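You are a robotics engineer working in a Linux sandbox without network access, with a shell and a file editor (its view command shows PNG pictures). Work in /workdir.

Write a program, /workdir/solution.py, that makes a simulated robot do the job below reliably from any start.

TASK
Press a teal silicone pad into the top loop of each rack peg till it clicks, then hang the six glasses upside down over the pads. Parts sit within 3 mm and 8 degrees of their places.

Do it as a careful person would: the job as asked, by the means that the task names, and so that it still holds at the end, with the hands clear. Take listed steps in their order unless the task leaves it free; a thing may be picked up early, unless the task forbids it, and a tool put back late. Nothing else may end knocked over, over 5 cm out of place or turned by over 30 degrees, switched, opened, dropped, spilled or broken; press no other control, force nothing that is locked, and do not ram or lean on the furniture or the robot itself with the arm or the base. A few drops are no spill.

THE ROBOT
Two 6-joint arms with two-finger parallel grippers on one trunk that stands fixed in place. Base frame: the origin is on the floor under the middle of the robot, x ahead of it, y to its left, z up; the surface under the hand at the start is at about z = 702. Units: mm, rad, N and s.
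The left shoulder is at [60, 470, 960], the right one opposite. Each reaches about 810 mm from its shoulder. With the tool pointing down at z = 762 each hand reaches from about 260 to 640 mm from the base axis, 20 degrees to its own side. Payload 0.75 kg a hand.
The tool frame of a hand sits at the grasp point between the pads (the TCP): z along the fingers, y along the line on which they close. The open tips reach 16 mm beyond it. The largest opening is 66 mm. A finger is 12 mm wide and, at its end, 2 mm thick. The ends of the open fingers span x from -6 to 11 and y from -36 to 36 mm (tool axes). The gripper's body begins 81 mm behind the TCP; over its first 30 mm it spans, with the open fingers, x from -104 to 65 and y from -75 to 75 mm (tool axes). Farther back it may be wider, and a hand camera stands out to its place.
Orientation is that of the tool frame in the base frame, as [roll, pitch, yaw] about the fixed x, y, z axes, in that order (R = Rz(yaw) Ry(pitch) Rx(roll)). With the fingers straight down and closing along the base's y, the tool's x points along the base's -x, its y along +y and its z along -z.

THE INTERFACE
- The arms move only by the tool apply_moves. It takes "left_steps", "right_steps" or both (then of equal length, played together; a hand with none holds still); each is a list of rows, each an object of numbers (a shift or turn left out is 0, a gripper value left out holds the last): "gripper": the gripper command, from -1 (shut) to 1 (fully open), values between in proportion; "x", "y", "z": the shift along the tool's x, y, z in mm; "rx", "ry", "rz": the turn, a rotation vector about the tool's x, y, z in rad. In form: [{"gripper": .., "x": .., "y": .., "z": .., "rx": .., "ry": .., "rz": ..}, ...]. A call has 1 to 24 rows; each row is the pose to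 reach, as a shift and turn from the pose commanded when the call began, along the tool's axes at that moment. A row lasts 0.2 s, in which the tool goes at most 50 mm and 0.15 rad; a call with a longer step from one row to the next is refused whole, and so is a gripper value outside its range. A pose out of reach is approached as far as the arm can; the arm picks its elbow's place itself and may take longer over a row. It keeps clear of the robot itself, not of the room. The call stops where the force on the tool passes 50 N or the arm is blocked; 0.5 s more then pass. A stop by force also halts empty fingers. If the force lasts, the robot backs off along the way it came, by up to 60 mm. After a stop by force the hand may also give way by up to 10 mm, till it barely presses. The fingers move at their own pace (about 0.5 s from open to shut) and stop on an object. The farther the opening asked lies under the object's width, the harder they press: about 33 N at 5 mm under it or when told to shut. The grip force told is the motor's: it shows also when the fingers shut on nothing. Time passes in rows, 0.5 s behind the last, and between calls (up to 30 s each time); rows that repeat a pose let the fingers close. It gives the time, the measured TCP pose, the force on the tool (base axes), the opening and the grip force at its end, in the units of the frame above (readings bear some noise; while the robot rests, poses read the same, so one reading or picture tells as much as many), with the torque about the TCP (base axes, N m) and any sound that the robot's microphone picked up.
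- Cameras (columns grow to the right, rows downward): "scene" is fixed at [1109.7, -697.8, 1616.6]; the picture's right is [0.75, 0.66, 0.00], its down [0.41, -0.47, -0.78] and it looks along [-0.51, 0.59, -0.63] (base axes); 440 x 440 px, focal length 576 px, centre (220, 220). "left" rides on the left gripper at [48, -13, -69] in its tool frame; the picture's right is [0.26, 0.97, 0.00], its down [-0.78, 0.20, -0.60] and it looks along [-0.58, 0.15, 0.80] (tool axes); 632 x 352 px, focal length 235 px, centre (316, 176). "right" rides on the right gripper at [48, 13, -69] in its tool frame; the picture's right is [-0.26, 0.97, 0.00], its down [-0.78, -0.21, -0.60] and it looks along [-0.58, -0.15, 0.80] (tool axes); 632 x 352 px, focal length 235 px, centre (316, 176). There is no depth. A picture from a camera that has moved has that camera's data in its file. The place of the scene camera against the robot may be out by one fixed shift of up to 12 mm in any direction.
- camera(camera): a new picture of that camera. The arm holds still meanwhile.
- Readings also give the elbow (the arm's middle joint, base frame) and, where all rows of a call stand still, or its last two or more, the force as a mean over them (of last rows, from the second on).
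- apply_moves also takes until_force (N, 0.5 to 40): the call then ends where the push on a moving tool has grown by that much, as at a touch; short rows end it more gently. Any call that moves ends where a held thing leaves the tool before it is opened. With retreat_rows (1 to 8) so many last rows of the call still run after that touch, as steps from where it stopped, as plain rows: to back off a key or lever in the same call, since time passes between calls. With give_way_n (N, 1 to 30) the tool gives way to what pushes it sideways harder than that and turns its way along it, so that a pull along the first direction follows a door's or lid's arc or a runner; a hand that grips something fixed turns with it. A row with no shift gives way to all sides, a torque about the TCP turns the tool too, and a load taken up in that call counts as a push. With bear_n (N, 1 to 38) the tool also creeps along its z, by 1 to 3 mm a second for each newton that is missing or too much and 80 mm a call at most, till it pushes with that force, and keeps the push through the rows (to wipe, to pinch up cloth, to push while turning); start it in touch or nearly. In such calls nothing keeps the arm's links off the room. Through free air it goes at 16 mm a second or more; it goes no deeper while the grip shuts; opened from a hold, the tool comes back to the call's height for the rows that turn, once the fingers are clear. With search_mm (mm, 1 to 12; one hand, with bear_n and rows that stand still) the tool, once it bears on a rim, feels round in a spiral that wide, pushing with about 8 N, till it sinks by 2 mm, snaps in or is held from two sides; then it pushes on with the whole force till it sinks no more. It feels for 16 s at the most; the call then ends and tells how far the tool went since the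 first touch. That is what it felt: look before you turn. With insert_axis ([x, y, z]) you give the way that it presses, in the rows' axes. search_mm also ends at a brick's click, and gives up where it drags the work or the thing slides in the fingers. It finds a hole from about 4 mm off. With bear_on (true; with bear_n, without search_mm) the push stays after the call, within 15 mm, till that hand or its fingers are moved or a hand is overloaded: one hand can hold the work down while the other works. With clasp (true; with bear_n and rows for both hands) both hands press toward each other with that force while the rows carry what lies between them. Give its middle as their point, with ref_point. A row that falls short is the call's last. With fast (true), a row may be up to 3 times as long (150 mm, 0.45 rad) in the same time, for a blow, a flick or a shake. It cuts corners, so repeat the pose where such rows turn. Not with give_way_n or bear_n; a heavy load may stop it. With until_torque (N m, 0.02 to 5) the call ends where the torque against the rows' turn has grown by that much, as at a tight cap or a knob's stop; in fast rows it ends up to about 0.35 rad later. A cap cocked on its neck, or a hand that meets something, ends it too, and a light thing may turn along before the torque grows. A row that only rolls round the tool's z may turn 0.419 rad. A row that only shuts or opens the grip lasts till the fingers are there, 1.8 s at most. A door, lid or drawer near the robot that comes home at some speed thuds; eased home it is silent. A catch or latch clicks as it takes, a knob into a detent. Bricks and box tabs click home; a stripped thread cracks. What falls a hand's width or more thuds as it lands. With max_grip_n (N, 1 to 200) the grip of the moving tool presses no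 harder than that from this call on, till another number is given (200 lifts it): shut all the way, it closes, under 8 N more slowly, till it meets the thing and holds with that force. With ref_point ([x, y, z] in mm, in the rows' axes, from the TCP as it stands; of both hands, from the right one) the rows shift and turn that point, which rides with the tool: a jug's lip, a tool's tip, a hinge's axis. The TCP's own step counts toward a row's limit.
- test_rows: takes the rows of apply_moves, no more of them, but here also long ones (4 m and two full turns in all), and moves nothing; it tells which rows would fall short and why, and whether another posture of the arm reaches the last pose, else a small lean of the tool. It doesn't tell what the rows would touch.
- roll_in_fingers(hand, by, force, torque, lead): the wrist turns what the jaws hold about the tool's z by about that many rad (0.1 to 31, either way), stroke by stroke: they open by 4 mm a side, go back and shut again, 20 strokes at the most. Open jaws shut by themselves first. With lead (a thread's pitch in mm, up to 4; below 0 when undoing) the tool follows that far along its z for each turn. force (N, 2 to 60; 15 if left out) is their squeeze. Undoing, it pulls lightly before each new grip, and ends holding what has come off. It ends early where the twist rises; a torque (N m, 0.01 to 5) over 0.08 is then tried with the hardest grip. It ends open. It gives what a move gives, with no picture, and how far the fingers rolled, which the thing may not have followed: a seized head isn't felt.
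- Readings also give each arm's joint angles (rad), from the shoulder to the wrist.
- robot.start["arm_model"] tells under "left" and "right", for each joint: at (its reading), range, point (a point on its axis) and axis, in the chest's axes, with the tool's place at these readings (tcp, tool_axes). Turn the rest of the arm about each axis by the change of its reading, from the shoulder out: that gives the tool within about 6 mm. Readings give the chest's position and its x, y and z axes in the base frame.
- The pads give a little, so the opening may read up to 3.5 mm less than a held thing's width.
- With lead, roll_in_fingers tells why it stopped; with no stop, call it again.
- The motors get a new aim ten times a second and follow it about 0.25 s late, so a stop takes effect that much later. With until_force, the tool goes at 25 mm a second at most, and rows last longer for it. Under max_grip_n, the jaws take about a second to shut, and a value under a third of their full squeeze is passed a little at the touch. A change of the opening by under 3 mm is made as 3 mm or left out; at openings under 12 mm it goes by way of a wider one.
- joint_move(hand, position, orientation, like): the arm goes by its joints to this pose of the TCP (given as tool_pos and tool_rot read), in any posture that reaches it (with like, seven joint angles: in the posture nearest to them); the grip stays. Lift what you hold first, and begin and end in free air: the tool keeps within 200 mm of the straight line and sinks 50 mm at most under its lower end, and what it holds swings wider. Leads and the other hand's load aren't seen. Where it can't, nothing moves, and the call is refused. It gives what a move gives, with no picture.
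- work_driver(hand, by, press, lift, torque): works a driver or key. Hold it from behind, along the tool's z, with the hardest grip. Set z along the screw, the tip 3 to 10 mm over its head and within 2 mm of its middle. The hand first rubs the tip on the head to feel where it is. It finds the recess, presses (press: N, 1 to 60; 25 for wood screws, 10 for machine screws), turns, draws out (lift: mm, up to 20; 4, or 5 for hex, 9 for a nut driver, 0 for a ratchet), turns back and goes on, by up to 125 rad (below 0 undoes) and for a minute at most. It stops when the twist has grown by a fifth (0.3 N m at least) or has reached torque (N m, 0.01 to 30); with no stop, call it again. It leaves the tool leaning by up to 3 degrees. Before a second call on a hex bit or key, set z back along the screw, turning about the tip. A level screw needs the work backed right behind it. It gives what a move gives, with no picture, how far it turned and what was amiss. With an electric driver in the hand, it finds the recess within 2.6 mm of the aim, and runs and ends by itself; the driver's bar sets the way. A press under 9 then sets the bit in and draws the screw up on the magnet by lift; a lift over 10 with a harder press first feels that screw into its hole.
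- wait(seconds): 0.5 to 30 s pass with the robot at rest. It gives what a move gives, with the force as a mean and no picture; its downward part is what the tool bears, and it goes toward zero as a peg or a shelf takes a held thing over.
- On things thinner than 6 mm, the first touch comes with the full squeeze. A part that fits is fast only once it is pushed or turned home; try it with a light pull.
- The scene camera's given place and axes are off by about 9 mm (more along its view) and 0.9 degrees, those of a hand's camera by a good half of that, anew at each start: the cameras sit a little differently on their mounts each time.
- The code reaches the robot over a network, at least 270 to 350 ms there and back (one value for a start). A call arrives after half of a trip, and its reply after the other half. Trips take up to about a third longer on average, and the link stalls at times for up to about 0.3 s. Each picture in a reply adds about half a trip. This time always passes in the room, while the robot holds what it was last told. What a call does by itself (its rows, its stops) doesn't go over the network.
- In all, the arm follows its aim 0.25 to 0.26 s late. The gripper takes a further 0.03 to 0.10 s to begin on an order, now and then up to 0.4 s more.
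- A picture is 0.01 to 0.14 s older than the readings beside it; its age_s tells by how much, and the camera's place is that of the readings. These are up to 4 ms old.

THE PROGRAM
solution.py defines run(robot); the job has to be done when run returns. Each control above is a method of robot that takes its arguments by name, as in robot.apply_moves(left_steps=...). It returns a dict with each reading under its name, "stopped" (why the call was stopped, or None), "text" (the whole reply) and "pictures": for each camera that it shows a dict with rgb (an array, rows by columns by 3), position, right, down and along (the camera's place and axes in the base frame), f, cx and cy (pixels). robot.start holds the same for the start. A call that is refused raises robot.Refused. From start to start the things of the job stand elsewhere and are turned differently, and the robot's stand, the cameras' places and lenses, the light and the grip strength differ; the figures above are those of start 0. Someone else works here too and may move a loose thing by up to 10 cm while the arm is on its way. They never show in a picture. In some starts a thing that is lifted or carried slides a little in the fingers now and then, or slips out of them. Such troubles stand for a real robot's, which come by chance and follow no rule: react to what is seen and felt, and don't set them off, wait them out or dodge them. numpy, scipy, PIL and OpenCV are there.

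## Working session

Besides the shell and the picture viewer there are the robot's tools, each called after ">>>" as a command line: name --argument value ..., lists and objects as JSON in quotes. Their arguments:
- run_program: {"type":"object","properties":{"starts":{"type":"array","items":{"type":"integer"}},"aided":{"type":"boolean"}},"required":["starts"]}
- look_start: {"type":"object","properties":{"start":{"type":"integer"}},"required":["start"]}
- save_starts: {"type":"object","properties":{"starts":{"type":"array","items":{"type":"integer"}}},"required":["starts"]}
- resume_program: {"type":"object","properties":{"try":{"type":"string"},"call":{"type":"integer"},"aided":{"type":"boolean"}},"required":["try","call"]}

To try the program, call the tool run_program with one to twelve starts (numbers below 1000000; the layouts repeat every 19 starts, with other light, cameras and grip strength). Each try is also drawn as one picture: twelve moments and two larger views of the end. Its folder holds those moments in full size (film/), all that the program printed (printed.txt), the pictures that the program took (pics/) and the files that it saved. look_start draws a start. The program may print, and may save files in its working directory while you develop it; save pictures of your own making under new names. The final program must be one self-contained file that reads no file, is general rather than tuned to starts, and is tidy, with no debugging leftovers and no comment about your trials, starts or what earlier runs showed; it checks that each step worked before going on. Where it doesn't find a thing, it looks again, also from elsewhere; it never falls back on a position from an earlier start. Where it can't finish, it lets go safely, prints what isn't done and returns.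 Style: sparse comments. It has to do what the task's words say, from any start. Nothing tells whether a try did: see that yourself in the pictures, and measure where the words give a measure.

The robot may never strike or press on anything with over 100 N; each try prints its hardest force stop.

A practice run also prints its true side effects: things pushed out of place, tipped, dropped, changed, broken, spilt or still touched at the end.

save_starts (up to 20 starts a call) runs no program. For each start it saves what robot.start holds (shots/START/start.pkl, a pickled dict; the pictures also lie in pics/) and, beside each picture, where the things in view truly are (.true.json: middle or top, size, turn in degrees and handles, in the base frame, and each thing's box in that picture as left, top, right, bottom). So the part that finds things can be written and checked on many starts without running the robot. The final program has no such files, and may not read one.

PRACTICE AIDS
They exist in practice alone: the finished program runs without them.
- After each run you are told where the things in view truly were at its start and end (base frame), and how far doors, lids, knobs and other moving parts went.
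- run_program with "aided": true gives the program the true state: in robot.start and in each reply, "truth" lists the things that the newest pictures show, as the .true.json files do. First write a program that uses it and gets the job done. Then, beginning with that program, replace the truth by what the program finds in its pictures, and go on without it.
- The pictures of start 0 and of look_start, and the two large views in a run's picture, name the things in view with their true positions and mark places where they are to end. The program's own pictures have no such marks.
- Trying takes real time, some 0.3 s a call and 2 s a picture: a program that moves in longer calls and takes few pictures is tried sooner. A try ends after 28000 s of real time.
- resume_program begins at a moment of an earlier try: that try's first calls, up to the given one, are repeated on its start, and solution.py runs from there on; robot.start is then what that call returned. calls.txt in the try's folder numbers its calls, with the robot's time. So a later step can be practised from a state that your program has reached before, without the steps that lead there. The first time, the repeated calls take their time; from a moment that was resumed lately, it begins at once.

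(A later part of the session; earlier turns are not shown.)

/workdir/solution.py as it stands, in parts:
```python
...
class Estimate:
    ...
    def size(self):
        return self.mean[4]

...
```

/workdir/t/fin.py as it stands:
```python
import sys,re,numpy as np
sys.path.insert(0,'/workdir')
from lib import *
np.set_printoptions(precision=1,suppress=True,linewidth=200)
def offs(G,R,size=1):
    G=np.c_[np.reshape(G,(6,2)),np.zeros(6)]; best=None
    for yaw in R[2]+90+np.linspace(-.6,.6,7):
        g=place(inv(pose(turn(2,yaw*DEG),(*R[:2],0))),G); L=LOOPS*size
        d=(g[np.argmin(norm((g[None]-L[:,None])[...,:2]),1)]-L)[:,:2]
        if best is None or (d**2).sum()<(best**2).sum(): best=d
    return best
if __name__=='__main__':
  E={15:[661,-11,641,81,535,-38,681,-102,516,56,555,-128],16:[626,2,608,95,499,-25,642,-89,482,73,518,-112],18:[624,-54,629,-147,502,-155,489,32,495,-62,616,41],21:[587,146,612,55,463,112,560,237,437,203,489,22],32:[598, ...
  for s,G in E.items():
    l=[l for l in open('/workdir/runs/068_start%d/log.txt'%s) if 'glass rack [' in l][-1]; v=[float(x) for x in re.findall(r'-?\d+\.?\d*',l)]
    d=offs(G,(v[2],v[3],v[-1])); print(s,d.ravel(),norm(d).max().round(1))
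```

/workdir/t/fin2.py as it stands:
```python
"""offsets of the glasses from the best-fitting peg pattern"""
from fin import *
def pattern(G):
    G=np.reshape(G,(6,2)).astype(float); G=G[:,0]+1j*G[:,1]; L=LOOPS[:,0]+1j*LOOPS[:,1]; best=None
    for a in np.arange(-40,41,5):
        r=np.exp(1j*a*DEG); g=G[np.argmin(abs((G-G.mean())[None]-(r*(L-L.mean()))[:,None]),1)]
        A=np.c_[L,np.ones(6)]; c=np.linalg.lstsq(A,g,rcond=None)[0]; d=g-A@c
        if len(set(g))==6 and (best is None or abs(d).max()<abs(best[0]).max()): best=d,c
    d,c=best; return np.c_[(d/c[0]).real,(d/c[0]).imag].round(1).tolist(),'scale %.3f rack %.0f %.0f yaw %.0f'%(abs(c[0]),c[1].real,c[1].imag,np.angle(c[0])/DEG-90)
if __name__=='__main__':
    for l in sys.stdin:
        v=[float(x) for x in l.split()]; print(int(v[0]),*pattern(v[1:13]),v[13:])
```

```bash
cd /workdir/t && cat > e146.txt <<'E'
143 623 -50 497 -43 630 43 503 52 636 139 509 146 561 56 -80
144 614 -135 486 -140 611 -41 481 -47 606 53 478 48 557 -36 -84
145 660 -90 661 4 531 -88 662 100 532 6 533 100 593 11 -78
146 595 8 612 191 470 20 603 98 479 111 489 203 536 110 -79
147 632 -87 642 5 506 -77 513 17 648 99 521 110 579 20 -84
148 669 -115 671 -21 542 -110 675 74 542 -17 546 79 599 -12 -79
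149 627 -107 634 -13 501 -97 506 -4 640 83 512 91 564 1 -80
150 620 12 620 -78 496 -79 494 12 619 105 496 103 554 20 -75
151 611 -138 478 -55 606 -47 472 41 601 48 485 -148 558 -45 -86
152 631 -92 640 3 503 -78 511 15 650 96 521 109 574 17 -85
E
head -2 e132.txt; python fin2.py < e146.txt; cd ..; for d in runs/146*; do echo $d $(cat $d/printed.txt | tr '\n' ';') $(ls $d/pics | wc -l); done; grep -v "apply_moves$\|camera$" runs/146_start147/calls.txt | head
```

```text
128 637 -87 644 4 508 -77 517 17 653 99 524 111 579 20 -84
129 665 -118 668 -26 536 -111 540 -18 674 69 546 75 599 -12 -79
143 [[-0.1, 0.7], [0.1, -0.1], [-1.0, 0.0], [0.3, -0.4], [0.3, 0.8], [0.4, -1.0]] scale 1.001 rack 566 56 yaw -94 [561.0, 56.0, -80.0]
144 [[0.1, -0.8], [1.1, 0.6], [0.2, 0.1], [-0.2, -0.4], [-1.2, 0.1], [-0.1, 0.5]] scale 1.003 rack 545 -36 yaw -88 [557.0, -36.0, -84.0]
145 [[0.4, 0.1], [0.4, 0.0], [0.4, -0.1], [-0.3, -1.2], [-0.4, 0.7], [-0.4, 0.5]] scale 1.006 rack 596 13 yaw -91 [593.0, 11.0, -78.0]
146 [[-0.3, 0.0], [-0.1, -0.4], [0.8, 0.3], [0.5, -0.1], [-0.4, 0.3], [-0.4, -0.1]] scale 0.976 rack 542 113 yaw -96 [536.0, 110.0, -79.0]
147 [[-0.2, -0.8], [1.8, -0.0], [-0.5, 0.4], [-0.6, -0.5], [-0.7, 1.1], [0.2, -0.2]] scale 0.996 rack 577 19 yaw -95 [579.0, 20.0, -84.0]
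148 [[0.6, -0.7], [-0.5, -0.1], [0.4, -0.4], [-0.4, 0.4], [-1.5, 0.0], [1.4, 0.8]] scale 1.004 rack 607 -10 yaw -92 [599.0, -12.0, -79.0]
149 [[-0.1, 0.4], [0.3, -0.2], [-0.5, -0.9], [-0.5, -0.1], [-0.2, 0.3], [1.0, 0.7]] scale 1.003 rack 570 0 yaw -94 [564.0, 1.0, -80.0]
150 [[0.1, 0.3], [0.6, -0.2], [0.2, 0.4], [0.9, -1.1], [-1.7, 0.5], [-0.1, 0.0]] scale 0.971 rack 557 20 yaw -90 [554.0, 20.0, -75.0]
151 [[1.2, -0.6], [0.2, -0.5], [-0.5, 1.6], [-0.6, 0.5], [-0.7, -0.5], [0.5, -0.5]] scale 0.999 rack 541 -42 yaw -86 [558.0, -45.0, -86.0]
152 [[0.9, -1.0], [0.2, 1.2], [0.6, -0.4], [-0.6, -0.9], [-1.2, 0.4], [0.1, 0.8]] scale 1.005 rack 576 17 yaw -96 [574.0, 17.0, -85.0]
runs/146_start143 400
runs/146_start144 374
runs/146_start145 354
runs/146_start146 370
runs/146_start147 1326
runs/146_start148 468
runs/146_start149 Broke off a step: a pad lies where no hand can get at it;Broke off a step: a pad lies where no hand can get at it; 956
runs/146_start150 384
runs/146_start151 380
runs/146_start152 388
```

View /workdir/runs/146_start147/film.png

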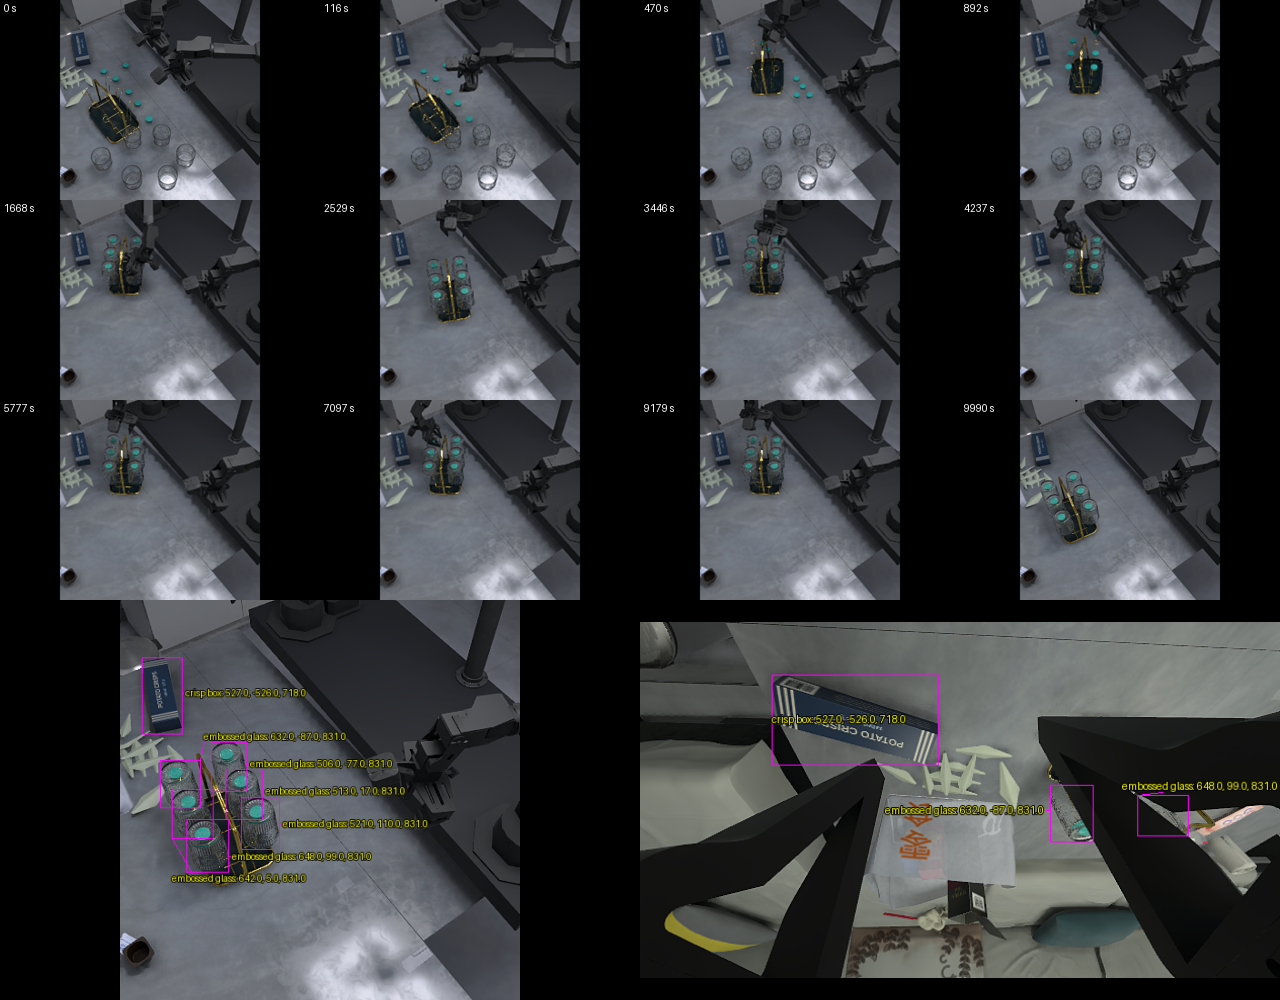

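```bash
cd /workdir && cmp solution.py final_146.py && echo same && wc -l solution.py && ls runs/146_start149 && ls runs/146_start149/film && for s in 143 144 145 146 147 148 149 150 151 152; do echo "== $s"; cat runs/146_start$s/printed.txt | head -10; done
```

```text
same
2123 solution.py
calls.txt
film
film.png
pics
printed.txt
solution.py
00_0s.png
01_86s.png
02_199s.png
03_387s.png
04_743s.png
05_1018s.png
06_1262s.png
07_1728s.png
08_2364s.png
09_2908s.png
10_3400s.png
11_3871s.png
== 143
== 144
== 145
== 146
== 147
== 148
== 149
Broke off a step: a pad lies where no hand can get at it
Broke off a step: a pad lies where no hand can get at it
== 150
== 151
== 152
```

View /workdir/runs/146_start149/film.png

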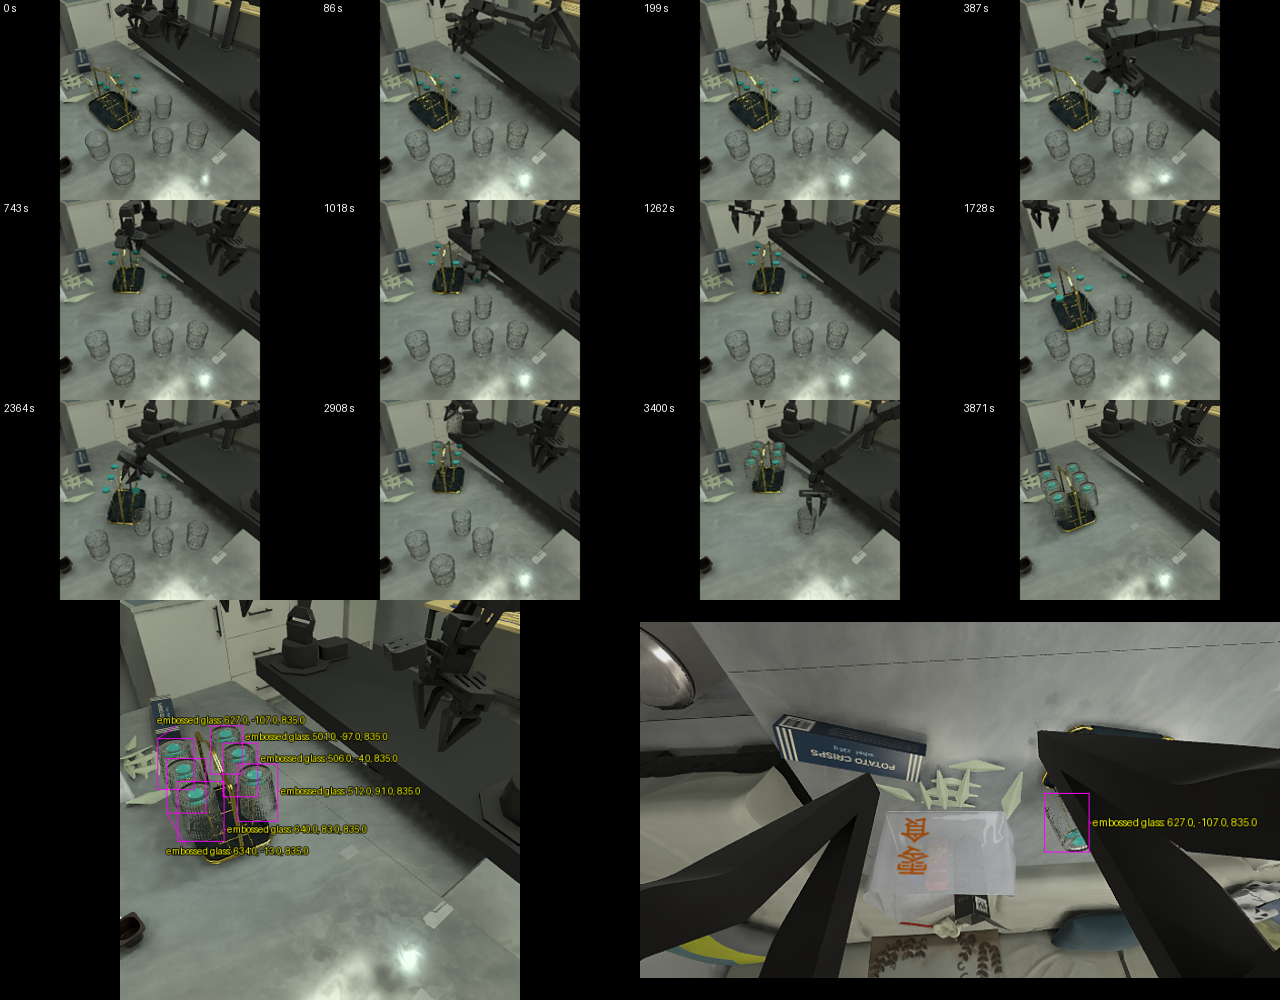

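```bash
cd /workdir && cmp solution.py final_146.py && cmp solution.py runs/146_start152/solution.py && echo same && python - <<'E'
import glob, numpy as np, cv2
from PIL import Image, ImageDraw
tiles=[]
for s in range(143,153):
    f=sorted(glob.glob(f'runs/146_start{s}/film/*.png'))[-1]
    im=Image.open(f).convert('RGB'); a=np.array(im)
    h=cv2.cvtColor(a,cv2.COLOR_RGB2HSV)
    m=((h[...,0]>72)&(h[...,0]<98)&(h[...,1]>95)&(h[...,2]>70)).astype(np.float32)
    b=cv2.GaussianBlur(m,(0,0),22)
    y,x=np.unravel_index(b.argmax(),b.shape)
    r=int(im.size[0]*0.2)
    t=im.crop((x-r,y-r+15,x+r,y+r+15)).resize((400,400),Image.LANCZOS)
    ImageDraw.Draw(t).text((4,4),f'{s} {f.split("/")[-1]}',fill=(255,255,0))
    tiles.append(t); print(s,im.size,f)
W=Image.new('RGB',(1600,1200))
for i,t in enumerate(tiles): W.paste(t,((i%4)*400,(i//4)*400))
W.save('/tmp/ends_146.png')
E
```

```text
same
143 (640, 400) runs/146_start143/film/11_2254s.png
144 (640, 400) runs/146_start144/film/11_2014s.png
145 (640, 400) runs/146_start145/film/11_1885s.png
146 (640, 400) runs/146_start146/film/11_2151s.png
147 (640, 400) runs/146_start147/film/11_9990s.png
148 (640, 400) runs/146_start148/film/11_2750s.png
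149 (640, 400) runs/146_start149/film/11_3871s.png
150 (640, 400) runs/146_start150/film/11_2183s.png
151 (640, 400) runs/146_start151/film/11_2115s.png
152 (640, 400) runs/146_start152/film/11_2051s.png
```

View /tmp/ends_146.png

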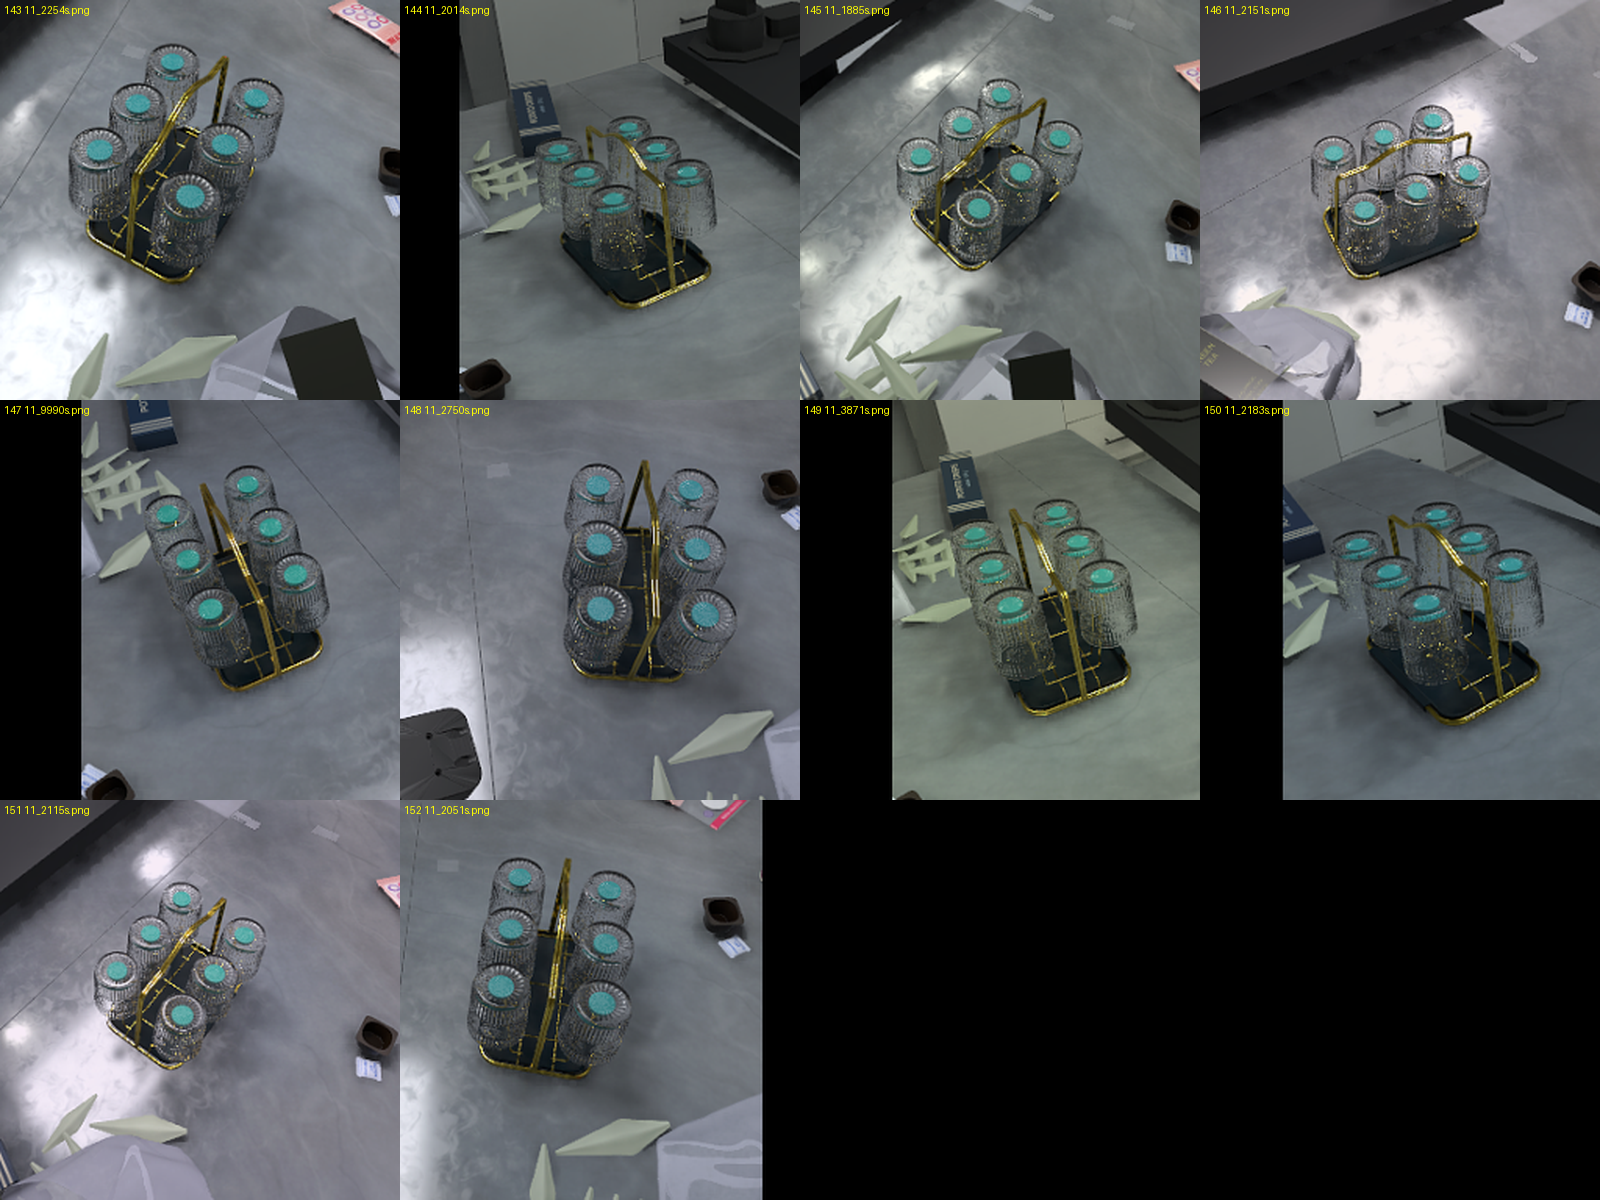

